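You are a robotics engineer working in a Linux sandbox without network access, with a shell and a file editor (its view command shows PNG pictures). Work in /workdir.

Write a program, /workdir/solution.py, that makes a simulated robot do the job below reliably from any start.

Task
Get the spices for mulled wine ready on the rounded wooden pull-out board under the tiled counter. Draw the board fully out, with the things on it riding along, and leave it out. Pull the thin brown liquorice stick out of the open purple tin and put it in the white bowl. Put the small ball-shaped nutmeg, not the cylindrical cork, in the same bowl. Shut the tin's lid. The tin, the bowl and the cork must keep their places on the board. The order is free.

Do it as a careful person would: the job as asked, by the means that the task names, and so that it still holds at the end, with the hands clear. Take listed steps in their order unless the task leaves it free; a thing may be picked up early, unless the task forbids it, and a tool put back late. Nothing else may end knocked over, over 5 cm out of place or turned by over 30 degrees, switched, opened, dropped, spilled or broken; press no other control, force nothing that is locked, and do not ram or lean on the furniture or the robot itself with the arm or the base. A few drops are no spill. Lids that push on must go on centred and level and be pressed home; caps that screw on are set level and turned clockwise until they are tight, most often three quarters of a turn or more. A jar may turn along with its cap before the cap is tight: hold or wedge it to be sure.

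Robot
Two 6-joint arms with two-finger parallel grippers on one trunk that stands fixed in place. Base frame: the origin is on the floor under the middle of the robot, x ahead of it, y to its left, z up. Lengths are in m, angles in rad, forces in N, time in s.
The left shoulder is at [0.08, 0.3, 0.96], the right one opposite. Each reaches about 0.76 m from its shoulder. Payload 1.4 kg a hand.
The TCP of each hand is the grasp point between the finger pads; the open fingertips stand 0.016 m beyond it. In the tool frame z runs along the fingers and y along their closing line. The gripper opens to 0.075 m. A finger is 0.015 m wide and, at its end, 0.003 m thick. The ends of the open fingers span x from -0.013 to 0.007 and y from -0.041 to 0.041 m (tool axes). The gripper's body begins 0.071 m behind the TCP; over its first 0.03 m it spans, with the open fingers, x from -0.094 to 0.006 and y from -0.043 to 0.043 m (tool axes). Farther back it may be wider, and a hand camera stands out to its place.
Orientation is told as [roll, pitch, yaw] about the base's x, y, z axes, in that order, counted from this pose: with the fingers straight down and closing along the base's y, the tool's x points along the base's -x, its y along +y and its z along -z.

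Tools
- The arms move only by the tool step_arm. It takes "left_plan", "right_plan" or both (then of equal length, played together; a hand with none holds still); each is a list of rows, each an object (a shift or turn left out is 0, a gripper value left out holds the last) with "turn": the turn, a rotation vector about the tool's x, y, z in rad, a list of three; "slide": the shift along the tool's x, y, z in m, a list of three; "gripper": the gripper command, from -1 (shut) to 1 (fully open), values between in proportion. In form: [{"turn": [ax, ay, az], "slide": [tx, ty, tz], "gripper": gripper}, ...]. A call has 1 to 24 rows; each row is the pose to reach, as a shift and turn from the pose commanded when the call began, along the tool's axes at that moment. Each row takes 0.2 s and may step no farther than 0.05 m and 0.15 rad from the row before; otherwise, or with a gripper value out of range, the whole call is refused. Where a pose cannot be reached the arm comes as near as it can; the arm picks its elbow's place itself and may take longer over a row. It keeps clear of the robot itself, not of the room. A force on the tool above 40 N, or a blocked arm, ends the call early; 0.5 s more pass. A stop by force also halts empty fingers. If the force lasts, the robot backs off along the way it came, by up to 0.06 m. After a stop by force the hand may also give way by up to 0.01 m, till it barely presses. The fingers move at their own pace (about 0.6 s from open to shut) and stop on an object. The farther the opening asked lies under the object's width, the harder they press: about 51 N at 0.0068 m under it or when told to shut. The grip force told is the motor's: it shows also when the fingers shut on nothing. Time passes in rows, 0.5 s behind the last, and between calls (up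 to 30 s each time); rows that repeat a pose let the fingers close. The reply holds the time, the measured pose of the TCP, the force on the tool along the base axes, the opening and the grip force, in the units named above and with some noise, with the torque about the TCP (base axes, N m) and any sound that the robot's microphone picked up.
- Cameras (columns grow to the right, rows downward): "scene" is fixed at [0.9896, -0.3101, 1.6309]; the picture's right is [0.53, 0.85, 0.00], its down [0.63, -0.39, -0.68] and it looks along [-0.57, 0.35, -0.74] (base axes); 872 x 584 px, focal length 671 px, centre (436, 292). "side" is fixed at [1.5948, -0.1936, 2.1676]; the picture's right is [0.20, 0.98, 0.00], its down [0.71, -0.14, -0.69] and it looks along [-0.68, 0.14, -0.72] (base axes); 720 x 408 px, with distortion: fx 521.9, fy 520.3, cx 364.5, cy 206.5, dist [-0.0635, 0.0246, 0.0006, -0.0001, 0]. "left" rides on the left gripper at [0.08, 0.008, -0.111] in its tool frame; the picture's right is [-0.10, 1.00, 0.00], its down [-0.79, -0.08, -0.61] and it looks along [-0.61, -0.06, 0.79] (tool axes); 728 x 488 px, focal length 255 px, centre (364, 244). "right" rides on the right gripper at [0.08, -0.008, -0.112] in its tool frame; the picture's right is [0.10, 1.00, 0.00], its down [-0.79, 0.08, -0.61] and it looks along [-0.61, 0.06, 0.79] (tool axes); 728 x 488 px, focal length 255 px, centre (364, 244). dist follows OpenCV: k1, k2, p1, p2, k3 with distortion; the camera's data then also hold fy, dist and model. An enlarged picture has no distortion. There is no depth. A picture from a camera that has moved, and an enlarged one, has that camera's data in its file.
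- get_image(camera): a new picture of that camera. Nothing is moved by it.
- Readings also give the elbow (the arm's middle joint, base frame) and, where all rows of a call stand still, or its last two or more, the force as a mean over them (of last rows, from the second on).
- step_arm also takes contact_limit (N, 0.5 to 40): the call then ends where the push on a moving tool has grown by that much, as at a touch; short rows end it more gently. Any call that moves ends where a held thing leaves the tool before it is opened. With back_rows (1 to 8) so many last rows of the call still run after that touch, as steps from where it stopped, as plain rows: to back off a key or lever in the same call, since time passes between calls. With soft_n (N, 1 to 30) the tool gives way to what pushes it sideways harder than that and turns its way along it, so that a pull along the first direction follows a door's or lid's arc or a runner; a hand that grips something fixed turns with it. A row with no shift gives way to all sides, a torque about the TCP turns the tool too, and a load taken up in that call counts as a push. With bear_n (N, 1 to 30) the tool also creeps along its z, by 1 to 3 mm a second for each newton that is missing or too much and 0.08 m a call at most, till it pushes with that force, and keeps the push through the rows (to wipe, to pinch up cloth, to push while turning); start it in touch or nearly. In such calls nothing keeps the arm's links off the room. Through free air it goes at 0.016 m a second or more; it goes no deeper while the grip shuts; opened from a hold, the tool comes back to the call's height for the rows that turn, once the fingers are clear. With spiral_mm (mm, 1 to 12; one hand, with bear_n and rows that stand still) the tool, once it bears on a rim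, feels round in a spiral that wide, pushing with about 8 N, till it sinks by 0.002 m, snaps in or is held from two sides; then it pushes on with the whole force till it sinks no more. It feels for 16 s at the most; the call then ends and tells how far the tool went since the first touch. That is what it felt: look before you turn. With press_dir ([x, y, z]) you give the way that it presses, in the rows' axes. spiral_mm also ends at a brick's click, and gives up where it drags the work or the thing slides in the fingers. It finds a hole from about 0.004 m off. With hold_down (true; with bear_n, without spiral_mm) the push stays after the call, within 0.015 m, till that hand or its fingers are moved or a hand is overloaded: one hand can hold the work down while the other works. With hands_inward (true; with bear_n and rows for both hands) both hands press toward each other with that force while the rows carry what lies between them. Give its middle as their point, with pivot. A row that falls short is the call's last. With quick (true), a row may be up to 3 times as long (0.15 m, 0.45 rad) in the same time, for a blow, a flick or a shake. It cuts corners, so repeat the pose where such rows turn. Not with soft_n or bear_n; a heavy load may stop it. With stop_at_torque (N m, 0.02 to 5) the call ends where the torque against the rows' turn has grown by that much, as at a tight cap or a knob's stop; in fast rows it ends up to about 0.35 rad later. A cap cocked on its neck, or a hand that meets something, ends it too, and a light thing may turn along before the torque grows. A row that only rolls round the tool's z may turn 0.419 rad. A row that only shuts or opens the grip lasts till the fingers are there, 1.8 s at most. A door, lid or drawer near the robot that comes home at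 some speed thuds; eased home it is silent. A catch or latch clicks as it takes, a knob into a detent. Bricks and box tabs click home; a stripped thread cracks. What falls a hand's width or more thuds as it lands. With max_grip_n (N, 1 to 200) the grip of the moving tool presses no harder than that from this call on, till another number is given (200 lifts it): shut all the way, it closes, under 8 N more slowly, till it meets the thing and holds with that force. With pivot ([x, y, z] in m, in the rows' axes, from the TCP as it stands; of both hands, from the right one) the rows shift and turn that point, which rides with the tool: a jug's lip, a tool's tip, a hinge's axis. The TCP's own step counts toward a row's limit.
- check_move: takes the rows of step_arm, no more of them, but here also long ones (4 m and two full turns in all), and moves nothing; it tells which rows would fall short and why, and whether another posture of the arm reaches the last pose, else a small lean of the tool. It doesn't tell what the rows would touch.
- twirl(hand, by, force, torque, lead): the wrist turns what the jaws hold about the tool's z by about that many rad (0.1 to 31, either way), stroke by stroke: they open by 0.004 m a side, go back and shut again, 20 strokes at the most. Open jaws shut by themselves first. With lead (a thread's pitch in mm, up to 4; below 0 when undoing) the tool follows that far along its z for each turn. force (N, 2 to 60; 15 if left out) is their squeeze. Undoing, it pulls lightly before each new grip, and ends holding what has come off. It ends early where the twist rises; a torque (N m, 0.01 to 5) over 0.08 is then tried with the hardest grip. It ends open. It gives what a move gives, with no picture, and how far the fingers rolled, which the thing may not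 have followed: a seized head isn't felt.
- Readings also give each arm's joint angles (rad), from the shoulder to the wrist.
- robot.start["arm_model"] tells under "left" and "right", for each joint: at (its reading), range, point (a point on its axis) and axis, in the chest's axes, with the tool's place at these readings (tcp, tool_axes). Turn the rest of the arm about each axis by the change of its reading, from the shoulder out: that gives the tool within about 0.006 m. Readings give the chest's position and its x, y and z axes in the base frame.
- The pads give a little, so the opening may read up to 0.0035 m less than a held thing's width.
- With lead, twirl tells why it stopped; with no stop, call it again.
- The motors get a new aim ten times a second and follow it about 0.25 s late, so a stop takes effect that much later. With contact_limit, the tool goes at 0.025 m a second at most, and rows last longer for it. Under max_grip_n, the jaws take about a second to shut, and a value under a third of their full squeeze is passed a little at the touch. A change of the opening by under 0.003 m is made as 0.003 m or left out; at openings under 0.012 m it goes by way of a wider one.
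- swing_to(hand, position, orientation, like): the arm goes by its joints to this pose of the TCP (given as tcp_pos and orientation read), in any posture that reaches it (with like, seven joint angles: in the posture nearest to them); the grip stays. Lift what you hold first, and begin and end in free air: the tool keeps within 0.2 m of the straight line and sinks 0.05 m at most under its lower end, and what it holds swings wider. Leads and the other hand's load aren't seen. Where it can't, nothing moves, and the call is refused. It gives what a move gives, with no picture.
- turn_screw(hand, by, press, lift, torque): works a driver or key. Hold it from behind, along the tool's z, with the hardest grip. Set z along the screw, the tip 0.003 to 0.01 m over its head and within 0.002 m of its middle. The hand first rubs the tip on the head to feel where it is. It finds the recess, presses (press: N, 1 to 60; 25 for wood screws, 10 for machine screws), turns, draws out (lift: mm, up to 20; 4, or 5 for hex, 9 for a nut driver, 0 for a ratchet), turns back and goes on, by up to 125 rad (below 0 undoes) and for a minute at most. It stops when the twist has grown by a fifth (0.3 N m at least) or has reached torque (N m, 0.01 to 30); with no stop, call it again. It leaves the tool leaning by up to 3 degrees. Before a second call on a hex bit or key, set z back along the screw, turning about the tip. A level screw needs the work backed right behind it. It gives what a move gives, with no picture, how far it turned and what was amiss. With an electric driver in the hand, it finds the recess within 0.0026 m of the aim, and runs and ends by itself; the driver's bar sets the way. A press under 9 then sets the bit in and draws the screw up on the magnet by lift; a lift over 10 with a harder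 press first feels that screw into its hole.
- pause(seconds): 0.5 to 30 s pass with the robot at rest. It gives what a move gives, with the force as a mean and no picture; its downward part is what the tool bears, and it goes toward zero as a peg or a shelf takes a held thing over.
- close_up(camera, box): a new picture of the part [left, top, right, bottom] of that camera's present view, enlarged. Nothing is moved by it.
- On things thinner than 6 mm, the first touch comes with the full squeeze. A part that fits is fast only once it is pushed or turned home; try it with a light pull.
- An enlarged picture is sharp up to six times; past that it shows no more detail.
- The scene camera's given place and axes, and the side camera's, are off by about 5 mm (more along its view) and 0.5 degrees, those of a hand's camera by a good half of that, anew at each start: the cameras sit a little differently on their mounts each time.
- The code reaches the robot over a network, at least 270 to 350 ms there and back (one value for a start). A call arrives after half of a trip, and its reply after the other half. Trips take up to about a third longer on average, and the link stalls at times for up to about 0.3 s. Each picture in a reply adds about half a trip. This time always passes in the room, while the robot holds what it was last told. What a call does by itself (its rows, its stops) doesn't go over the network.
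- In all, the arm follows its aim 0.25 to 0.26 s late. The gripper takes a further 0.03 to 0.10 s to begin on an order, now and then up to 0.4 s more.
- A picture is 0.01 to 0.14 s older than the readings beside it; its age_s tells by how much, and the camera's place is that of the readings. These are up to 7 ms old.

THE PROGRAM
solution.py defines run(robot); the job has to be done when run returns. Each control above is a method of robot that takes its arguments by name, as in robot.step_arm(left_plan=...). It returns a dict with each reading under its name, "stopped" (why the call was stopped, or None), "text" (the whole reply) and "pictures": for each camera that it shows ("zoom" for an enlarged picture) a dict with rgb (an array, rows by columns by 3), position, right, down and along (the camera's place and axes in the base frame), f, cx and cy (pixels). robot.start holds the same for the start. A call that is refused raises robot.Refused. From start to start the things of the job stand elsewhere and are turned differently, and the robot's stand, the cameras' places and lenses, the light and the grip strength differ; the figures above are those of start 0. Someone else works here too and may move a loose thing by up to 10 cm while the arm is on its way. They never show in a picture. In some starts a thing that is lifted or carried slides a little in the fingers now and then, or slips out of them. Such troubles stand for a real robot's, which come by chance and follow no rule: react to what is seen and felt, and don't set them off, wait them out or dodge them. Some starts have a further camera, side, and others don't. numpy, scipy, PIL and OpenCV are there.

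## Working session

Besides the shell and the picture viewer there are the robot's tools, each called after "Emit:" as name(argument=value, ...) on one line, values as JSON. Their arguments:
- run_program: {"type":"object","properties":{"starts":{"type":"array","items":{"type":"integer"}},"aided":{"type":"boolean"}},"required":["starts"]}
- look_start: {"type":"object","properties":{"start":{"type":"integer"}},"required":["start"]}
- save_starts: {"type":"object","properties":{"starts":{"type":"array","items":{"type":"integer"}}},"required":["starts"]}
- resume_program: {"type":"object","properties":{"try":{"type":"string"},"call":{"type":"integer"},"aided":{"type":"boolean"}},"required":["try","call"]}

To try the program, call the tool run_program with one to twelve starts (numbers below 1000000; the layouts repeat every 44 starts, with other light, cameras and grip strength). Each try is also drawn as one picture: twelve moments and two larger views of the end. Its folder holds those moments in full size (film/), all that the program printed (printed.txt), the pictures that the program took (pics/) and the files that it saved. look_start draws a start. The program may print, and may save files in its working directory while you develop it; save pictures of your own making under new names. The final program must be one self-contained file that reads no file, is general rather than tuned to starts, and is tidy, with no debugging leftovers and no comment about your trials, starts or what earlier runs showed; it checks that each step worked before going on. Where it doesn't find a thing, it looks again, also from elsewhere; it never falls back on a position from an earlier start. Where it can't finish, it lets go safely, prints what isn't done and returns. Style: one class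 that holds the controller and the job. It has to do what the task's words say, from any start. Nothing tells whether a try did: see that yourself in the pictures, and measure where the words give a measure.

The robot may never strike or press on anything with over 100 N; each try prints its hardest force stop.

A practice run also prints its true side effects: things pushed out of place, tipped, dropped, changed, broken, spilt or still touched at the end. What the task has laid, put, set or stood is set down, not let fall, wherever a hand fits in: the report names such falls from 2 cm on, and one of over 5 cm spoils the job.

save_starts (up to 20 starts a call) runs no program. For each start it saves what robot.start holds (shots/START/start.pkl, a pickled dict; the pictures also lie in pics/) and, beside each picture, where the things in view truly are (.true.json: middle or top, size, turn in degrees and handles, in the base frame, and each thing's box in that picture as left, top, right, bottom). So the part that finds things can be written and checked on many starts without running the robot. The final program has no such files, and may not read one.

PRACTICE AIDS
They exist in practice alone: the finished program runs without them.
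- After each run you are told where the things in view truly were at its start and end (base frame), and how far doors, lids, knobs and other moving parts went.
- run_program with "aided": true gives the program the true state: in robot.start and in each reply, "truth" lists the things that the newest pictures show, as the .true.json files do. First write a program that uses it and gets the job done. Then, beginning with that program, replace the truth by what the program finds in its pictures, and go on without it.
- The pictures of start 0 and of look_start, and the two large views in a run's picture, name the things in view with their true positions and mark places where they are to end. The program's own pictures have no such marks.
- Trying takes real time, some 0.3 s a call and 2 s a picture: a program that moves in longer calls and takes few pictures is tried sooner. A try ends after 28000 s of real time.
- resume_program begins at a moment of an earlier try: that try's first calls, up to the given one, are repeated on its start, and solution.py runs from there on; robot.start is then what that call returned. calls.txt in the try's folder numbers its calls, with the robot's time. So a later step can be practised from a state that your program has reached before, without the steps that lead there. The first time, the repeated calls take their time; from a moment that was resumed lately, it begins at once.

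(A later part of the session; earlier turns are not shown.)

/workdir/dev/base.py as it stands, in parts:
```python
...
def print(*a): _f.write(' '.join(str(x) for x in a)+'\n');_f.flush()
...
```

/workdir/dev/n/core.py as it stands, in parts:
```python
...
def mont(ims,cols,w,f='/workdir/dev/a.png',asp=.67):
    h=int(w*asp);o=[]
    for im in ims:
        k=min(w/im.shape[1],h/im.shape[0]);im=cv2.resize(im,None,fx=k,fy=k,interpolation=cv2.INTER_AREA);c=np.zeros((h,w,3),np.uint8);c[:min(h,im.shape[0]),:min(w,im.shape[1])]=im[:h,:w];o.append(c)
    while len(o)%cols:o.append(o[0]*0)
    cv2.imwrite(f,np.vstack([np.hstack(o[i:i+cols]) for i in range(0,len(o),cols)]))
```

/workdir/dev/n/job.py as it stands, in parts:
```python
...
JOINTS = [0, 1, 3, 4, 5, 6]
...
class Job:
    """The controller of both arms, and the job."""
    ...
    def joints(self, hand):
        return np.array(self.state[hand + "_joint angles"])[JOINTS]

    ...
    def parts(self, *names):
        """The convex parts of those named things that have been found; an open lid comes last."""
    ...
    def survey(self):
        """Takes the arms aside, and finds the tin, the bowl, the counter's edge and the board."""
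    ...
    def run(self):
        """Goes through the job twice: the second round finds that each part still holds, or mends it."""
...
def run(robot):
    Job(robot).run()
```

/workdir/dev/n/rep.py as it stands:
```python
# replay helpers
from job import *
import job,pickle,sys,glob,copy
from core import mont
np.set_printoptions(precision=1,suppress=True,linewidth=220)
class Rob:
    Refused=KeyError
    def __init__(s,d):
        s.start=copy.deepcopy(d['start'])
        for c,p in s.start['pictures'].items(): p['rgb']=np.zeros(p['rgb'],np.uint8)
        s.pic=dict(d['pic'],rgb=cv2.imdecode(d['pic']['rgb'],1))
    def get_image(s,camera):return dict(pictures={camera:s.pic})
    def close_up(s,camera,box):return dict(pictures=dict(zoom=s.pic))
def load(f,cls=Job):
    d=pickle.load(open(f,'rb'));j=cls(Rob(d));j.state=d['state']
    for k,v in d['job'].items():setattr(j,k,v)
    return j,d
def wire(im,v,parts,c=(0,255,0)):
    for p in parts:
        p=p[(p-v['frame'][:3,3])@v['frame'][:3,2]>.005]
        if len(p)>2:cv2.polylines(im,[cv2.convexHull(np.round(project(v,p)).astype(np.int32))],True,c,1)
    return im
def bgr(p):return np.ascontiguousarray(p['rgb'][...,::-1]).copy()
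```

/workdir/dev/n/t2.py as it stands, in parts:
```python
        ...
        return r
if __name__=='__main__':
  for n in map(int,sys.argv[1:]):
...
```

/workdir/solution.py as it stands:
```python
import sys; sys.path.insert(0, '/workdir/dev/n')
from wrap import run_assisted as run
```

View /workdir/dev/a.png

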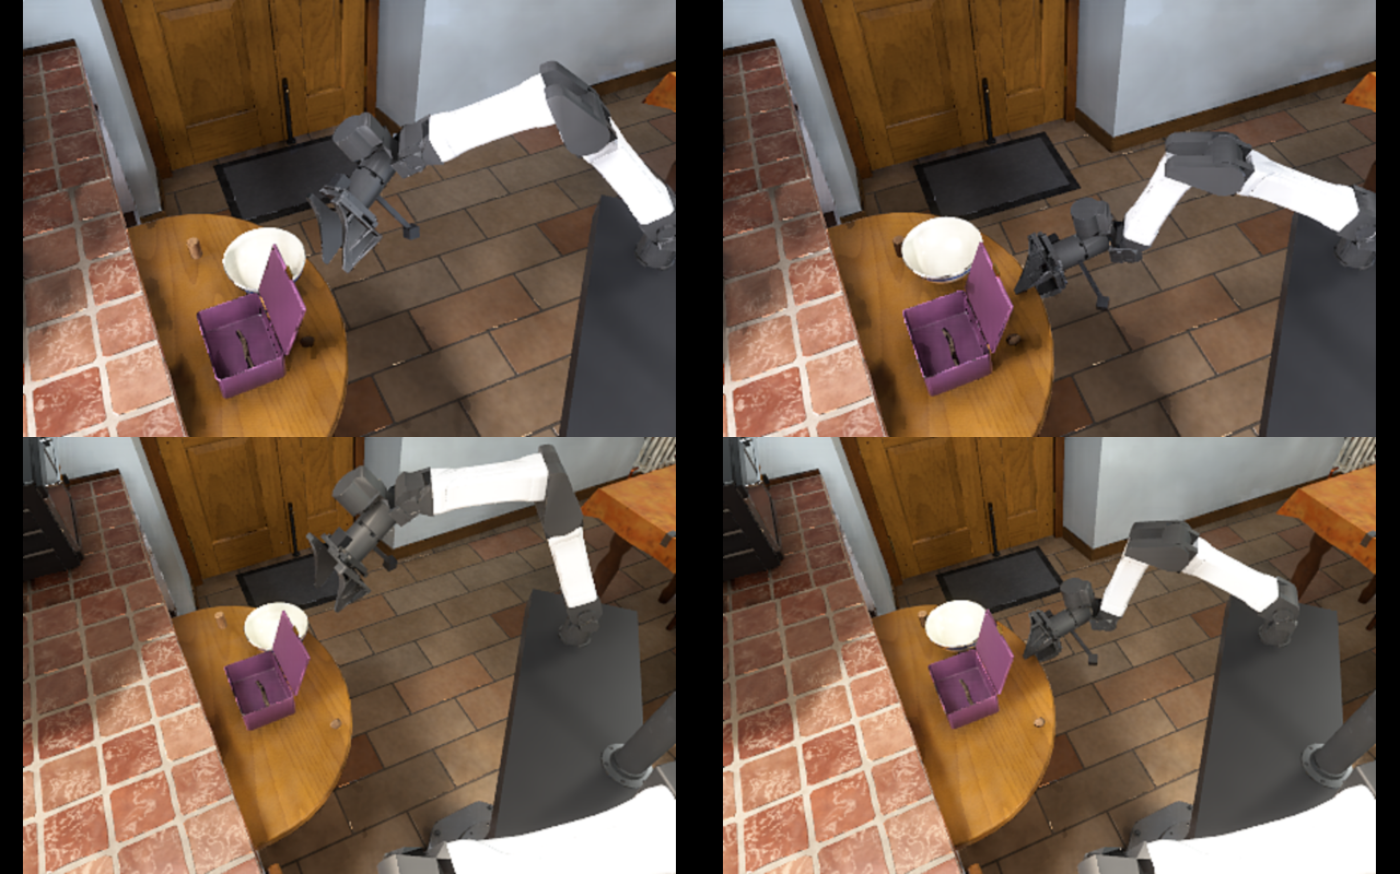

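```bash
cd /workdir; cp dev/n/job.py solution.py; python3 - <<'E'
import ast,re
s=open('/workdir/solution.py').read();t=ast.parse(s)
names=[n.name for n in ast.walk(t) if isinstance(n,ast.FunctionDef)]
names+=[x.id for n in t.body if isinstance(n,ast.Assign) for g in n.targets for x in ast.walk(g) if isinstance(x,ast.Name)]
print('unused:',[n for n in names if len(re.findall(r'\b%s\b'%n,s))<2])
print('suspicious:',re.findall(r'truth|open\(|pickle|imwrite|sys\.|os\.',s))
print([l.strip() for l in s.split('\n') if 'print(' in l or '#' in l])
E
```

```text
unused: ['__init__']
suspicious: []
['# Sections through the hand, in tool axes: z, least x, greatest x, and the thickness or the half width.', "# The furniture and the vessels. Their frames lie in the board's top, with x toward the board's front.", "# The loose things as capsules along their frame's x: half length and radius; then the opening that takes them.", '# The ways in which a surface may outshine a brown thing on it, as weights of log red, green and blue.', '# The evidence that a thing needs on each surface, and how much less will do where it is known to lie.', 'self.laid = {}  # For each thing that has been lifted: where it was then set down, if it was.', '# Kinematics', '# The models of the room and of the arms', '# Planning', '# Motion', '# Seeing', '# The job', 'print(trouble)', 'print("Nothing done: the tin, the bowl and the board were not found.")', 'print("Not done: " + "; ".join(missing) if missing else "Done.")']
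```

Emit:
run_program(starts=[32,33,34,35,36,37,38,39,40,41,42,43], aided=false)

```text
start 32: the program ran to its end; ended at 311 s after 173 calls; force stops 0; side effects: none; picture: runs/053_start32/film.png
truly, at the start (base frame, m): pull-out board middle [0.869, 0.144, 0.786], slid to 0.05 (shut 0.0, open 0.2); liquorice root middle [0.696, 0.033, 0.809], turned -45.0 degrees; soup bowl middle [0.735, -0.127, 0.83], turned -45.0 degrees; nutmeg middle [0.591, -0.002, 0.809], turned 174.0 degrees; sweet tin lid middle [0.644, -0.019, 0.918], turned to 110.0 degrees (shut 0.0, open 110.0); sweet tin middle [0.699, 0.036, 0.832], turned 135.0 degrees
truly, at the end (base frame, m): pull-out board middle [0.763, 0.038, 0.786], slid to 0.2 (shut 0.0, open 0.2); liquorice root middle [0.633, -0.235, 0.816], turned -15.0 degrees; soup bowl middle [0.629, -0.233, 0.83], turned -45.0 degrees; nutmeg middle [0.642, -0.221, 0.813], turned 159.0 degrees; sweet tin lid middle [0.593, -0.069, 0.868], turned to -0.0 degrees (shut 0.0, open 110.0)
truly, parts that move: pull-out board slides from 0 (shut) to 200 (open) mm: 50 at the start, 50 to 200 on the way, 200 at the end; sweet tin lid turns from 0 (shut) to 110 (open) degrees: 110 at the start, -0 to 110 on the way, -0 at the end; spark button slides from 0 (shut) to 4 (open) mm: -0 at the start, -0 to -0 on the way, -0 at the end; small burner knob turns from 0 (shut) to 160 (open) degrees: 0 at the start, 0 to 0 on the way, 0 at the end
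Done.

start 33: the program ran to its end; ended at 369 s after 206 calls; force stops 0; side effects: none; picture: runs/053_start33/film.png
truly, at the start (base frame, m): pull-out board middle [0.869, 0.215, 0.786], slid to 0.05 (shut 0.0, open 0.2); liquorice root middle [0.69, 0.109, 0.809], turned -45.0 degrees; soup bowl middle [0.729, -0.05, 0.83], turned -45.0 degrees; nutmeg middle [0.588, 0.174, 0.809], turned -61.0 degrees; sweet tin lid middle [0.639, 0.058, 0.918], turned to 110.0 degrees (shut 0.0, open 110.0); sweet tin middle [0.694, 0.112, 0.832], turned 135.0 degrees
truly, at the end (base frame, m): pull-out board middle [0.763, 0.109, 0.786], slid to 0.1999 (shut 0.0, open 0.2); liquorice root middle [0.628, -0.144, 0.82], turned 176.0 degrees; soup bowl middle [0.622, -0.155, 0.83], turned -45.0 degrees; nutmeg middle [0.618, -0.159, 0.813], turned -41.0 degrees; sweet tin lid middle [0.593, 0.005, 0.868], turned to -0.0 degrees (shut 0.0, open 110.0); spark button middle [0.262, 0.877, 0.916], slid to -0.0 (shut 0.0, open 0.004)
truly, parts that move: pull-out board slides from 0 (shut) to 200 (open) mm: 50 at the start, 50 to 200 on the way, 199.9 at the end; sweet tin lid turns from 0 (shut) to 110 (open) degrees: 110 at the start, -0 to 110 on the way, -0 at the end; spark button slides from 0 (shut) to 4 (open) mm: -0 at the start, -0 to -0 on the way, -0 at the end
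Done.

start 34: the program ran to its end; ended at 325 s after 180 calls; force stops 0; side effects: none; picture: runs/053_start34/film.png
truly, at the start (base frame, m): pull-out board middle [0.905, 0.179, 0.786], slid to 0.05 (shut 0.0, open 0.2); liquorice root middle [0.659, 0.14, 0.809], turned -45.0 degrees; soup bowl middle [0.752, -0.081, 0.83], turned -128.0 degrees; nutmeg middle [0.588, 0.061, 0.809], turned 39.0 degrees; sweet tin lid middle [0.608, 0.089, 0.918], turned to 110.0 degrees (shut 0.0, open 110.0); sweet tin middle [0.663, 0.144, 0.832], turned 135.0 degrees
truly, at the end (base frame, m): pull-out board middle [0.799, 0.073, 0.786], slid to 0.1999 (shut 0.0, open 0.2); liquorice root middle [0.654, -0.192, 0.817], turned -159.0 degrees; soup bowl middle [0.646, -0.187, 0.83], turned -129.0 degrees; nutmeg middle [0.661, -0.176, 0.813], turned 25.0 degrees; sweet tin lid middle [0.558, 0.038, 0.868], turned to -0.0 degrees (shut 0.0, open 110.0)
truly, parts that move: pull-out board slides from 0 (shut) to 200 (open) mm: 50 at the start, 50 to 200 on the way, 199.9 at the end; sweet tin lid turns from 0 (shut) to 110 (open) degrees: 110 at the start, -0 to 110 on the way, -0 at the end; spark button slides from 0 (shut) to 4 (open) mm: -0 at the start, -0 to -0 on the way, -0 at the end
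Done.

start 35: the program ran to its end; ended at 394 s after 215 calls; force stops 0; side effects: none; picture: runs/053_start35/film.png
truly, at the start (base frame, m): pull-out board middle [0.834, 0.179, 0.786], slid to 0.05 (shut 0.0, open 0.2); liquorice root middle [0.552, 0.176, 0.809], turned -45.0 degrees; soup bowl middle [0.593, -0.019, 0.83], turned 39.0 degrees; nutmeg middle [0.51, 0.073, 0.809], turned -135.0 degrees; sweet tin lid middle [0.501, 0.125, 0.918], turned to 110.0 degrees (shut 0.0, open 110.0); sweet tin middle [0.556, 0.18, 0.832], turned 135.0 degrees
truly, at the end (base frame, m): pull-out board middle [0.728, 0.073, 0.786], slid to 0.1999 (shut 0.0, open 0.2); liquorice root middle [0.493, -0.127, 0.816], turned -42.0 degrees; soup bowl middle [0.487, -0.125, 0.83], turned 39.0 degrees; nutmeg middle [0.472, -0.133, 0.813], turned -137.0 degrees; sweet tin lid middle [0.451, 0.074, 0.868], turned to -0.0 degrees (shut 0.0, open 110.0); sweet tin middle [0.451, 0.074, 0.832], turned 135.0 degrees
truly, parts that move: pull-out board slides from 0 (shut) to 200 (open) mm: 50 at the start, 50 to 200 on the way, 199.9 at the end; sweet tin lid turns from 0 (shut) to 110 (open) degrees: 110 at the start, -0 to 110 on the way, -0 at the end; spark button slides from 0 (shut) to 4 (open) mm: -0 at the start, -0 to -0 on the way, -0 at the end
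Done.

start 36: the program ran to its end; ended at 319 s after 178 calls; force stops 0; side effects: none; picture: runs/053_start36/film.png
truly, at the start (base frame, m): pull-out board middle [0.834, 0.179, 0.786], slid to 0.05 (shut 0.0, open 0.2); liquorice root middle [0.644, 0.149, 0.809], turned -45.0 degrees; soup bowl middle [0.732, -0.047, 0.83], turned -45.0 degrees; nutmeg middle [0.576, 0.057, 0.809], turned -146.0 degrees; sweet tin lid middle [0.593, 0.098, 0.918], turned to 110.0 degrees (shut 0.0, open 110.0); sweet tin middle [0.648, 0.153, 0.832], turned 135.0 degrees
truly, at the end (base frame, m): pull-out board middle [0.728, 0.073, 0.786], slid to 0.1999 (shut 0.0, open 0.2); liquorice root middle [0.621, -0.154, 0.816], turned -9.0 degrees; soup bowl middle [0.626, -0.153, 0.83], turned -45.0 degrees; nutmeg middle [0.637, -0.14, 0.813], turned -149.0 degrees; sweet tin lid middle [0.542, 0.047, 0.868], turned to -0.0 degrees (shut 0.0, open 110.0); spark button middle [0.226, 0.841, 0.916], slid to -0.0 (shut 0.0, open 0.004)
truly, parts that move: pull-out board slides from 0 (shut) to 200 (open) mm: 50 at the start, 50 to 200 on the way, 199.9 at the end; sweet tin lid turns from 0 (shut) to 110 (open) degrees: 110 at the start, -0 to 110 on the way, -0 at the end; spark button slides from 0 (shut) to 4 (open) mm: -0 at the start, -0 to -0 on the way, -0 at the end
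Done.

start 37: the program ran to its end; ended at 266 s after 146 calls; force stops 0; side effects: none; picture: runs/053_start37/film.png
truly, at the start (base frame, m): pull-out board middle [0.799, 0.144, 0.786], slid to 0.05 (shut 0.0, open 0.2); liquorice root middle [0.526, 0.132, 0.809], turned -45.0 degrees; soup bowl middle [0.623, -0.104, 0.83], turned -45.0 degrees; nutmeg middle [0.479, 0.038, 0.809], turned 23.0 degrees; sweet tin lid middle [0.475, 0.08, 0.918], turned to 110.0 degrees (shut 0.0, open 110.0); sweet tin middle [0.53, 0.135, 0.832], turned 135.0 degrees; cork middle [0.721, -0.028, 0.821], turned -45.0 degrees
truly, at the end (base frame, m): pull-out board middle [0.693, 0.038, 0.786], slid to 0.1999 (shut 0.0, open 0.2); liquorice root middle [0.514, -0.205, 0.816], turned -30.0 degrees; soup bowl middle [0.517, -0.21, 0.83], turned -45.0 degrees; nutmeg middle [0.505, -0.225, 0.813], turned 67.0 degrees; sweet tin lid middle [0.426, 0.031, 0.868], turned to -0.0 degrees (shut 0.0, open 110.0); spark button middle [0.191, 0.806, 0.916], slid to -0.0 (shut 0.0, open 0.004); sweet tin middle [0.426, 0.031, 0.832], turned 135.0 degrees
truly, parts that move: pull-out board slides from 0 (shut) to 200 (open) mm: 50 at the start, 50 to 200 on the way, 199.9 at the end; sweet tin lid turns from 0 (shut) to 110 (open) degrees: 110 at the start, -0 to 110 on the way, -0 at the end; spark button slides from 0 (shut) to 4 (open) mm: -0 at the start, -0 to -0 on the way, -0 at the end
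Done.

start 38: the program ran to its end; ended at 242 s after 140 calls; force stops 0; side effects: none; picture: runs/053_start38/film.png
truly, at the start (base frame, m): pull-out board middle [0.799, 0.144, 0.786], slid to 0.05 (shut 0.0, open 0.2); liquorice root middle [0.598, 0.06, 0.809], turned -45.0 degrees; soup bowl middle [0.658, -0.122, 0.83], turned -126.0 degrees; nutmeg middle [0.566, -0.054, 0.809], turned -54.0 degrees; sweet tin lid middle [0.546, 0.009, 0.918], turned to 110.0 degrees (shut 0.0, open 110.0); sweet tin middle [0.601, 0.064, 0.832], turned 135.0 degrees; cork middle [0.792, -0.099, 0.821], turned -45.0 degrees
truly, at the end (base frame, m): pull-out board middle [0.693, 0.038, 0.786], slid to 0.1999 (shut 0.0, open 0.2); liquorice root middle [0.551, -0.231, 0.817], turned -18.0 degrees; soup bowl middle [0.552, -0.228, 0.83], turned -126.0 degrees; nutmeg middle [0.552, -0.204, 0.813], turned -70.0 degrees; sweet tin lid middle [0.497, -0.041, 0.868], turned to -0.0 degrees (shut 0.0, open 110.0); spark button middle [0.191, 0.806, 0.916], slid to -0.0 (shut 0.0, open 0.004); small burner knob middle [0.259, 0.874, 0.917], turned to 0.0 degrees (shut 0.0, open 160.0)
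truly, parts that move: pull-out board slides from 0 (shut) to 200 (open) mm: 50 at the start, 50 to 200 on the way, 199.9 at the end; sweet tin lid turns from 0 (shut) to 110 (open) degrees: 110 at the start, -0 to 110 on the way, -0 at the end; spark button slides from 0 (shut) to 4 (open) mm: -0 at the start, -0 to -0 on the way, -0 at the end; small burner knob turns from 0 (shut) to 160 (open) degrees: 0 at the start, 0 to 0 on the way, 0 at the end
Done.

start 39: the program ran to its end; ended at 295 s after 169 calls; force stops 0; side effects: none; picture: runs/053_start39/film.png
truly, at the start (base frame, m): pull-out board middle [0.834, 0.179, 0.786], slid to 0.05 (shut 0.0, open 0.2); liquorice root middle [0.644, 0.149, 0.809], turned -45.0 degrees; soup bowl middle [0.62, -0.047, 0.83], turned -63.0 degrees; nutmeg middle [0.504, 0.117, 0.809], turned 120.0 degrees; sweet tin lid middle [0.593, 0.098, 0.918], turned to 110.0 degrees (shut 0.0, open 110.0); sweet tin middle [0.648, 0.153, 0.832], turned 135.0 degrees
truly, at the end (base frame, m): pull-out board middle [0.728, 0.073, 0.786], slid to 0.1999 (shut 0.0, open 0.2); liquorice root middle [0.526, -0.15, 0.819], turned 78.0 degrees; soup bowl middle [0.514, -0.153, 0.83], turned -63.0 degrees; nutmeg middle [0.507, -0.151, 0.813], turned 121.0 degrees; sweet tin lid middle [0.544, 0.048, 0.868], turned to -0.0 degrees (shut 0.0, open 110.0); spark button middle [0.226, 0.841, 0.916], slid to -0.0 (shut 0.0, open 0.004)
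truly, parts that move: pull-out board slides from 0 (shut) to 200 (open) mm: 50 at the start, 50 to 200 on the way, 199.9 at the end; sweet tin lid turns from 0 (shut) to 110 (open) degrees: 110 at the start, -0 to 110 on the way, -0 at the end; spark button slides from 0 (shut) to 4 (open) mm: -0 at the start, -0 to -0 on the way, -0 at the end
Done.

start 40: the program ran to its end; ended at 252 s after 141 calls; force stops 0; side effects: none; picture: runs/053_start40/film.png
truly, at the start (base frame, m): pull-out board middle [0.834, 0.109, 0.786], slid to 0.05 (shut 0.0, open 0.2); liquorice root middle [0.584, 0.074, 0.809], turned -45.0 degrees; soup bowl middle [0.663, -0.128, 0.83], turned 131.0 degrees; nutmeg middle [0.492, 0.019, 0.809], turned -40.0 degrees; sweet tin lid middle [0.533, 0.022, 0.918], turned to 110.0 degrees (shut 0.0, open 110.0); sweet tin middle [0.588, 0.077, 0.832], turned 135.0 degrees; cork middle [0.779, -0.086, 0.821], turned -45.0 degrees
truly, at the end (base frame, m): pull-out board middle [0.728, 0.003, 0.786], slid to 0.1999 (shut 0.0, open 0.2); liquorice root middle [0.554, -0.237, 0.817], turned -11.0 degrees; soup bowl middle [0.555, -0.237, 0.83], turned 132.0 degrees; nutmeg middle [0.557, -0.219, 0.813], turned -48.0 degrees; sweet tin lid middle [0.484, -0.026, 0.868], turned to -0.0 degrees (shut 0.0, open 110.0); spark button middle [0.226, 0.771, 0.916], slid to -0.0 (shut 0.0, open 0.004); small burner knob middle [0.294, 0.839, 0.917], turned to 0.0 degrees (shut 0.0, open 160.0)
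truly, parts that move: pull-out board slides from 0 (shut) to 200 (open) mm: 50 at the start, 50 to 200 on the way, 199.9 at the end; sweet tin lid turns from 0 (shut) to 110 (open) degrees: 110 at the start, -0 to 110 on the way, -0 at the end; spark button slides from 0 (shut) to 4 (open) mm: -0 at the start, -0 to -0 on the way, -0 at the end; small burner knob turns from 0 (shut) to 160 (open) degrees: 0 at the start, 0 to 0 on the way, 0 at the end
Done.

start 41: the program ran to its end; ended at 413 s after 232 calls; force stops 0; side effects: none; picture: runs/053_start41/film.png
truly, at the start (base frame, m): pull-out board middle [0.869, 0.215, 0.786], slid to 0.05 (shut 0.0, open 0.2); liquorice root middle [0.585, 0.214, 0.809], turned -45.0 degrees; soup bowl middle [0.692, -0.001, 0.83], turned 140.0 degrees; nutmeg middle [0.525, 0.134, 0.809], turned -62.0 degrees; sweet tin lid middle [0.533, 0.163, 0.918], turned to 110.0 degrees (shut 0.0, open 110.0); sweet tin middle [0.588, 0.218, 0.832], turned 135.0 degrees
truly, at the end (base frame, m): pull-out board middle [0.763, 0.109, 0.786], slid to 0.1999 (shut 0.0, open 0.2); liquorice root middle [0.588, -0.114, 0.818], turned 0.0 degrees; soup bowl middle [0.593, -0.107, 0.83], turned 129.0 degrees; nutmeg middle [0.607, -0.093, 0.813], turned -95.0 degrees; sweet tin lid middle [0.485, 0.113, 0.868], turned to -0.0 degrees (shut 0.0, open 110.0); sweet tin middle [0.484, 0.113, 0.832], turned 135.0 degrees
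truly, parts that move: pull-out board slides from 0 (shut) to 200 (open) mm: 50 at the start, 50 to 200 on the way, 199.9 at the end; sweet tin lid turns from 0 (shut) to 110 (open) degrees: 110 at the start, -0 to 110 on the way, -0 at the end; spark button slides from 0 (shut) to 4 (open) mm: -0 at the start, -0 to -0 on the way, -0 at the end
Done.

start 42: the program ran to its end; ended at 244 s after 142 calls; force stops 0; side effects: none; picture: runs/053_start42/film.png
truly, at the start (base frame, m): pull-out board middle [0.693, 0.179, 0.786], slid to 0.05 (shut 0.0, open 0.2); liquorice root middle [0.512, 0.158, 0.809], turned -45.0 degrees; soup bowl middle [0.564, -0.057, 0.83], turned -135.0 degrees; nutmeg middle [0.436, 0.06, 0.809], turned 31.0 degrees; sweet tin lid middle [0.461, 0.107, 0.918], turned to 110.0 degrees (shut 0.0, open 110.0); sweet tin middle [0.515, 0.162, 0.832], turned 135.0 degrees; cork middle [0.706, -0.001, 0.821], turned -45.0 degrees
truly, at the end (base frame, m): pull-out board middle [0.587, 0.073, 0.786], slid to 0.2 (shut 0.0, open 0.2); liquorice root middle [0.459, -0.165, 0.817], turned -62.0 degrees; soup bowl middle [0.458, -0.163, 0.83], turned -135.0 degrees; nutmeg middle [0.47, -0.146, 0.813], turned 26.0 degrees; sweet tin lid middle [0.41, 0.056, 0.868], turned to -0.0 degrees (shut 0.0, open 110.0); sweet tin middle [0.41, 0.056, 0.832], turned 135.0 degrees
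truly, parts that move: pull-out board slides from 0 (shut) to 200 (open) mm: 50 at the start, 50 to 200 on the way, 200 at the end; sweet tin lid turns from 0 (shut) to 110 (open) degrees: 110 at the start, -0 to 110 on the way, -0 at the end
Done.

start 43: the program ran to its end; ended at 17 s after 12 calls; force stops 0; side effects: none; picture: runs/053_start43/film.png
truly, at the start (base frame, m): pull-out board middle [0.799, 0.144, 0.786], slid to 0.05 (shut 0.0, open 0.2); liquorice root middle [0.528, 0.13, 0.809], turned -45.0 degrees; soup bowl middle [0.611, -0.075, 0.83], turned -44.0 degrees; nutmeg middle [0.479, 0.064, 0.809], turned -141.0 degrees; sweet tin lid middle [0.476, 0.079, 0.918], turned to 110.0 degrees (shut 0.0, open 110.0); sweet tin middle [0.531, 0.134, 0.832], turned 135.0 degrees; cork middle [0.722, -0.029, 0.821], turned -45.0 degrees
truly, at the end (base frame, m): pull-out board middle [0.799, 0.144, 0.786], slid to 0.05 (shut 0.0, open 0.2); liquorice root middle [0.528, 0.13, 0.809], turned -45.0 degrees; soup bowl middle [0.611, -0.075, 0.83], turned -44.0 degrees; nutmeg middle [0.479, 0.064, 0.809], turned -141.0 degrees; sweet tin lid middle [0.476, 0.079, 0.918], turned to 110.0 degrees (shut 0.0, open 110.0); spark button middle [0.191, 0.806, 0.916], slid to -0.0 (shut 0.0, open 0.004); sweet tin middle [0.531, 0.134, 0.832], turned 135.0 degrees; small burner knob middle [0.259, 0.874, 0.917], turned to 0.0 degrees (shut 0.0, open 160.0)
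truly, parts that move: pull-out board slides from 0 (shut) to 200 (open) mm: 50 at the start, 50 to 50 on the way, 50 at the end; sweet tin lid turns from 0 (shut) to 110 (open) degrees: 110 at the start, 110 to 110 on the way, 110 at the end; spark button slides from 0 (shut) to 4 (open) mm: -0 at the start, -0 to -0 on the way, -0 at the end; small burner knob turns from 0 (shut) to 160 (open) degrees: 0 at the start, 0 to 0 on the way, 0 at the end
Nothing done: the tin, the bowl and the board were not found.
```

View /workdir/runs/053_start43/film.png

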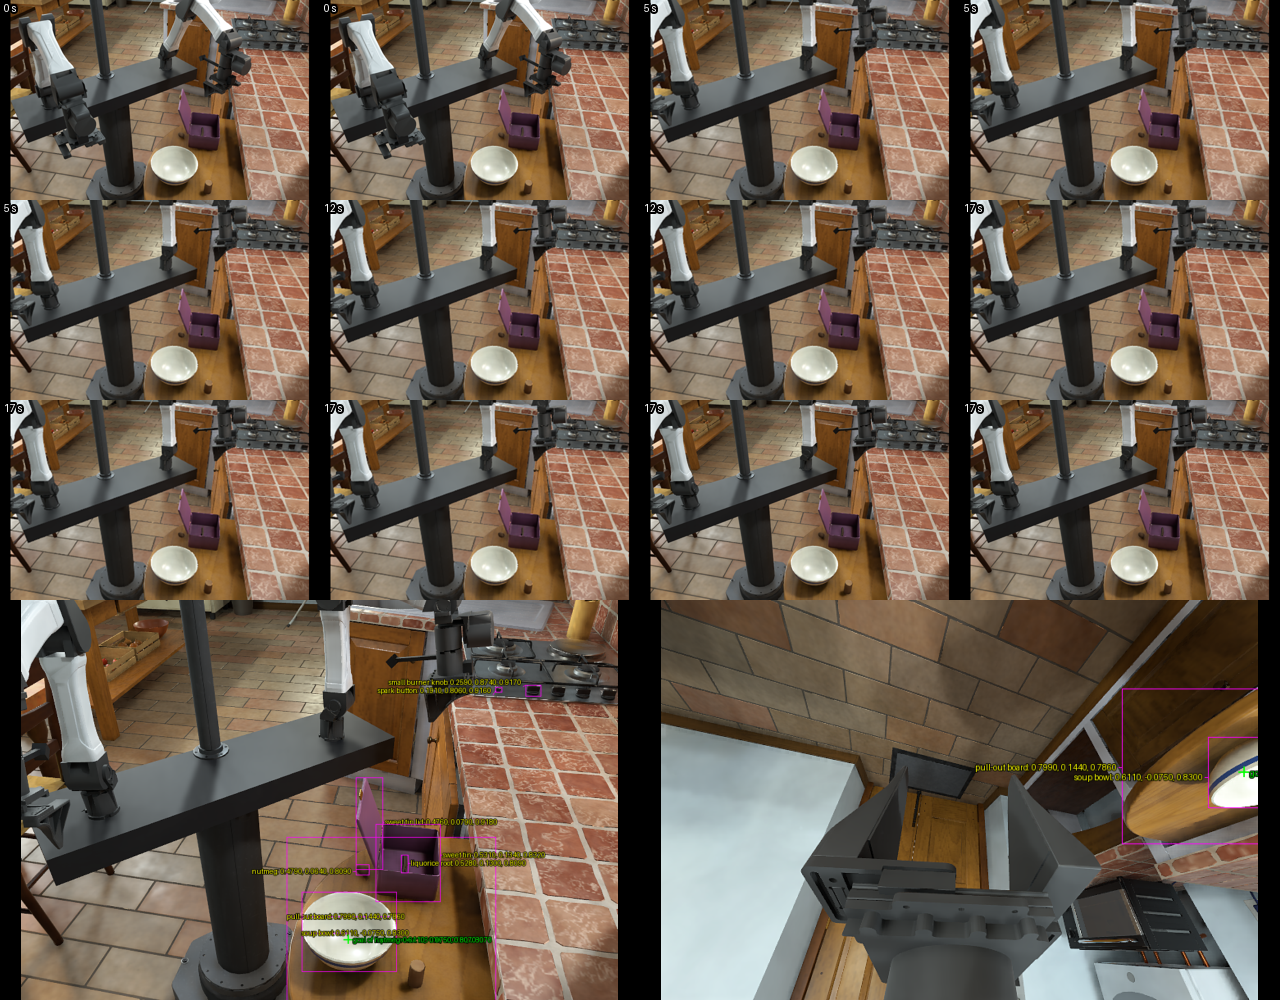

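```bash
cd /workdir/runs/053_start43; cat calls.txt; ls pics; cat pics/*zoom*.json | head -60; grep -n "def mont" -A14 /workdir/dev/n/core.py
```

```text
1 2.4 s step_arm
2 4.9 s step_arm
3 5.3 s close_up
4 7.3 s close_up
5 8.7 s step_arm
6 9.8 s step_arm
7 10.1 s close_up
8 12.0 s close_up
9 13.6 s step_arm
10 14.6 s step_arm
11 15.0 s close_up
12 17.0 s close_up
000_left.json
000_left.png
000_right.json
000_right.png
000_scene.json
000_scene.png
000_side.json
000_side.png
003_zoom.json
003_zoom.png
005_zoom.json
005_zoom.png
008_zoom.json
008_zoom.png
009_zoom.json
009_zoom.png
013_zoom.json
013_zoom.png
014_zoom.json
014_zoom.png
{"position": [1.048, -0.4457, 1.475], "right": [0.5836, 0.8121, 0.0], "down": [0.459, -0.3298, -0.825], "along": [-0.6699, 0.4814, -0.5652], "f": 751.7, "cx": 436.0, "cy": 292.0, "age_s": 0.108}{"position": [0.2176, -0.0937, 2.2133], "right": [0.4423, -0.8969, 0.0], "down": [-0.886, -0.4369, -0.1553], "along": [0.1393, 0.0687, -0.9879], "f": 527.0, "cx": 349.1, "cy": 217.5, "age_s": 0.115}{"position": [1.048, -0.4457, 1.475], "right": [0.5836, 0.8121, 0.0], "down": [0.459, -0.3298, -0.825], "along": [-0.6699, 0.4814, -0.5652], "f": 751.7, "cx": 436.0, "cy": 292.0, "age_s": 0.123}{"position": [0.2176, -0.0937, 2.2133], "right": [0.4423, -0.8969, 0.0], "down": [-0.886, -0.4369, -0.1553], "along": [0.1393, 0.0687, -0.9879], "f": 527.0, "cx": 349.1, "cy": 217.5, "age_s": 0.13}{"position": [1.048, -0.4457, 1.475], "right": [0.5836, 0.8121, 0.0], "down": [0.459, -0.3298, -0.825], "along": [-0.6699, 0.4814, -0.5652], "f": 751.7, "cx": 436.0, "cy": 292.0, "age_s": 0.119}{"position": [0.2176, -0.0937, 2.2133], "right": [0.4423, -0.8969, 0.0], "down": [-0.886, -0.4369, -0.1553], "along": [0.1393, 0.0687, -0.9879], "f": 527.0, "cx": 349.1, "cy": 217.5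, "age_s": 0.136}145:def mont(ims,cols,w,f='/workdir/dev/a.png',asp=.67):
146-    h=int(w*asp);o=[]
147-    for im in ims:
148-        k=min(w/im.shape[1],h/im.shape[0]);im=cv2.resize(im,None,fx=k,fy=k,interpolation=cv2.INTER_AREA);c=np.zeros((h,w,3),np.uint8);c[:min(h,im.shape[0]),:min(w,im.shape[1])]=im[:h,:w];o.append(c)
149-    while len(o)%cols:o.append(o[0]*0)
150-    cv2.imwrite(f,np.vstack([np.hstack(o[i:i+cols]) for i in range(0,len(o),cols)]))
```

Emit:
save_starts(starts=[32,33,34,35,36,37,38,39,40,41,42,43])

```text
shots/32: start.pkl, pics/000_scene.true.json, pics/000_right.true.json, pics/000_left.true.json, pics/000_side.true.json
shots/33: start.pkl, pics/000_scene.true.json, pics/000_right.true.json, pics/000_left.true.json, pics/000_side.true.json
shots/34: start.pkl, pics/000_scene.true.json, pics/000_right.true.json, pics/000_left.true.json, pics/000_side.true.json
shots/35: start.pkl, pics/000_scene.true.json, pics/000_right.true.json, pics/000_left.true.json, pics/000_side.true.json
shots/36: start.pkl, pics/000_scene.true.json, pics/000_right.true.json, pics/000_left.true.json, pics/000_side.true.json
shots/37: start.pkl, pics/000_scene.true.json, pics/000_right.true.json, pics/000_left.true.json, pics/000_side.true.json
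shots/38: start.pkl, pics/000_scene.true.json, pics/000_right.true.json, pics/000_left.true.json, pics/000_side.true.json
shots/39: start.pkl, pics/000_scene.true.json, pics/000_right.true.json, pics/000_left.true.json, pics/000_side.true.json
shots/40: start.pkl, pics/000_scene.true.json, pics/000_right.true.json, pics/000_left.true.json, pics/000_side.true.json
shots/41: start.pkl, pics/000_scene.true.json, pics/000_right.true.json, pics/000_left.true.json, pics/000_side.true.json
shots/42: start.pkl, pics/000_scene.true.json, pics/000_right.true.json, pics/000_left.true.json, pics/000_side.true.json
shots/43: start.pkl, pics/000_scene.true.json, pics/000_right.true.json, pics/000_left.true.json, pics/000_side.true.json
```

```bash
cd /workdir/dev/n; cat > sv.py <<'E'
# replays the survey on the pictures of an unaided try
from job import *
import pickle,json,sys,glob,copy
from core import mont
from rep import wire
np.set_printoptions(precision=3,suppress=True,linewidth=200)
def pic(f):
    d=json.load(open(f[:-4]+'.json'));d['rgb']=cv2.imread(f)[...,::-1].copy();return d
class Rob:
    Refused=KeyError
    def __init__(s,run):
        n=int(run.split('start')[1]);s.start=pickle.load(open('/workdir/shots/%d/start.pkl'%n,'rb'))
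        s.z=[pic(f) for f in sorted(glob.glob('/workdir/runs/%s/pics/*_zoom.png'%run))[:2]]
    def close_up(s,camera,box):
        s.last=min(s.z,key=lambda p:norm(np.array(p['position'])-s.start['pictures'][camera]['position']));return dict(pictures=dict(zoom=s.last))
class J(Job):
    ims=[]
    def play(s,hand,path,pace):
        q=np.array(s.state[hand+'_joint angles']);q[JOINTS]=path[-1];s.state=dict(s.state,**{hand+'_joint angles':q})
    def align(s,*a):
        r=Job.align(s,*a);s.al.append(r[2:]);return r
    al=[]
    def fit(s,view,name,g,sp,least=.45):
        s.al=[];r=Job.fit(s,view,name,g,sp,least)
        print(name,r,least,' '.join('%d/%d'%x for x in s.al),s.frames[name][:2,3] if r else '', '%.0f'%np.degrees(np.arctan2(*s.frames[name][1::-1,0])) if r else '')
        im=np.ascontiguousarray(s.robot.last['rgb'][...,::-1]).copy();im[~view['clear']]//=2
        wire(im,view,s.parts('tin','bowl','counter','board'));cv2.putText(im,name+' '+str(r),(4,24),0,.8,(0,255,255),2);s.ims.append(im);return r
if __name__=='__main__':
    j=J(Rob(sys.argv[1]));print(j.survey());mont(j.ims[:9],3,560)
E
OMP_NUM_THREADS=1 python3 sv.py 053_start43
```

```text
tin True 0.45 10/99 33/101 27/111 8/116 31/119 41/117 22/117 71/111 46/103 22/97 30/86 24/87 [0.558 0.118] -134
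bowl True 0.45 23/84 27/76 22/67 18/60 18/60 17/60 16/60 19/61 21/68 66/77 72/85 76/88 [ 0.625 -0.087] -30
tin True 0.45 80/105 [0.544 0.122] -135
counter True 0.25 80/93 75/94 [0.627 0.203] -134
board False 0.3 0/61 13/60 2/79 12/60 3/82 7/69 10/101 0/78  
tin False 0.45 7/60 9/60 15/60 8/60 15/60 19/60 8/60 27/60 27/60 10/60 18/60 16/60  
False
```

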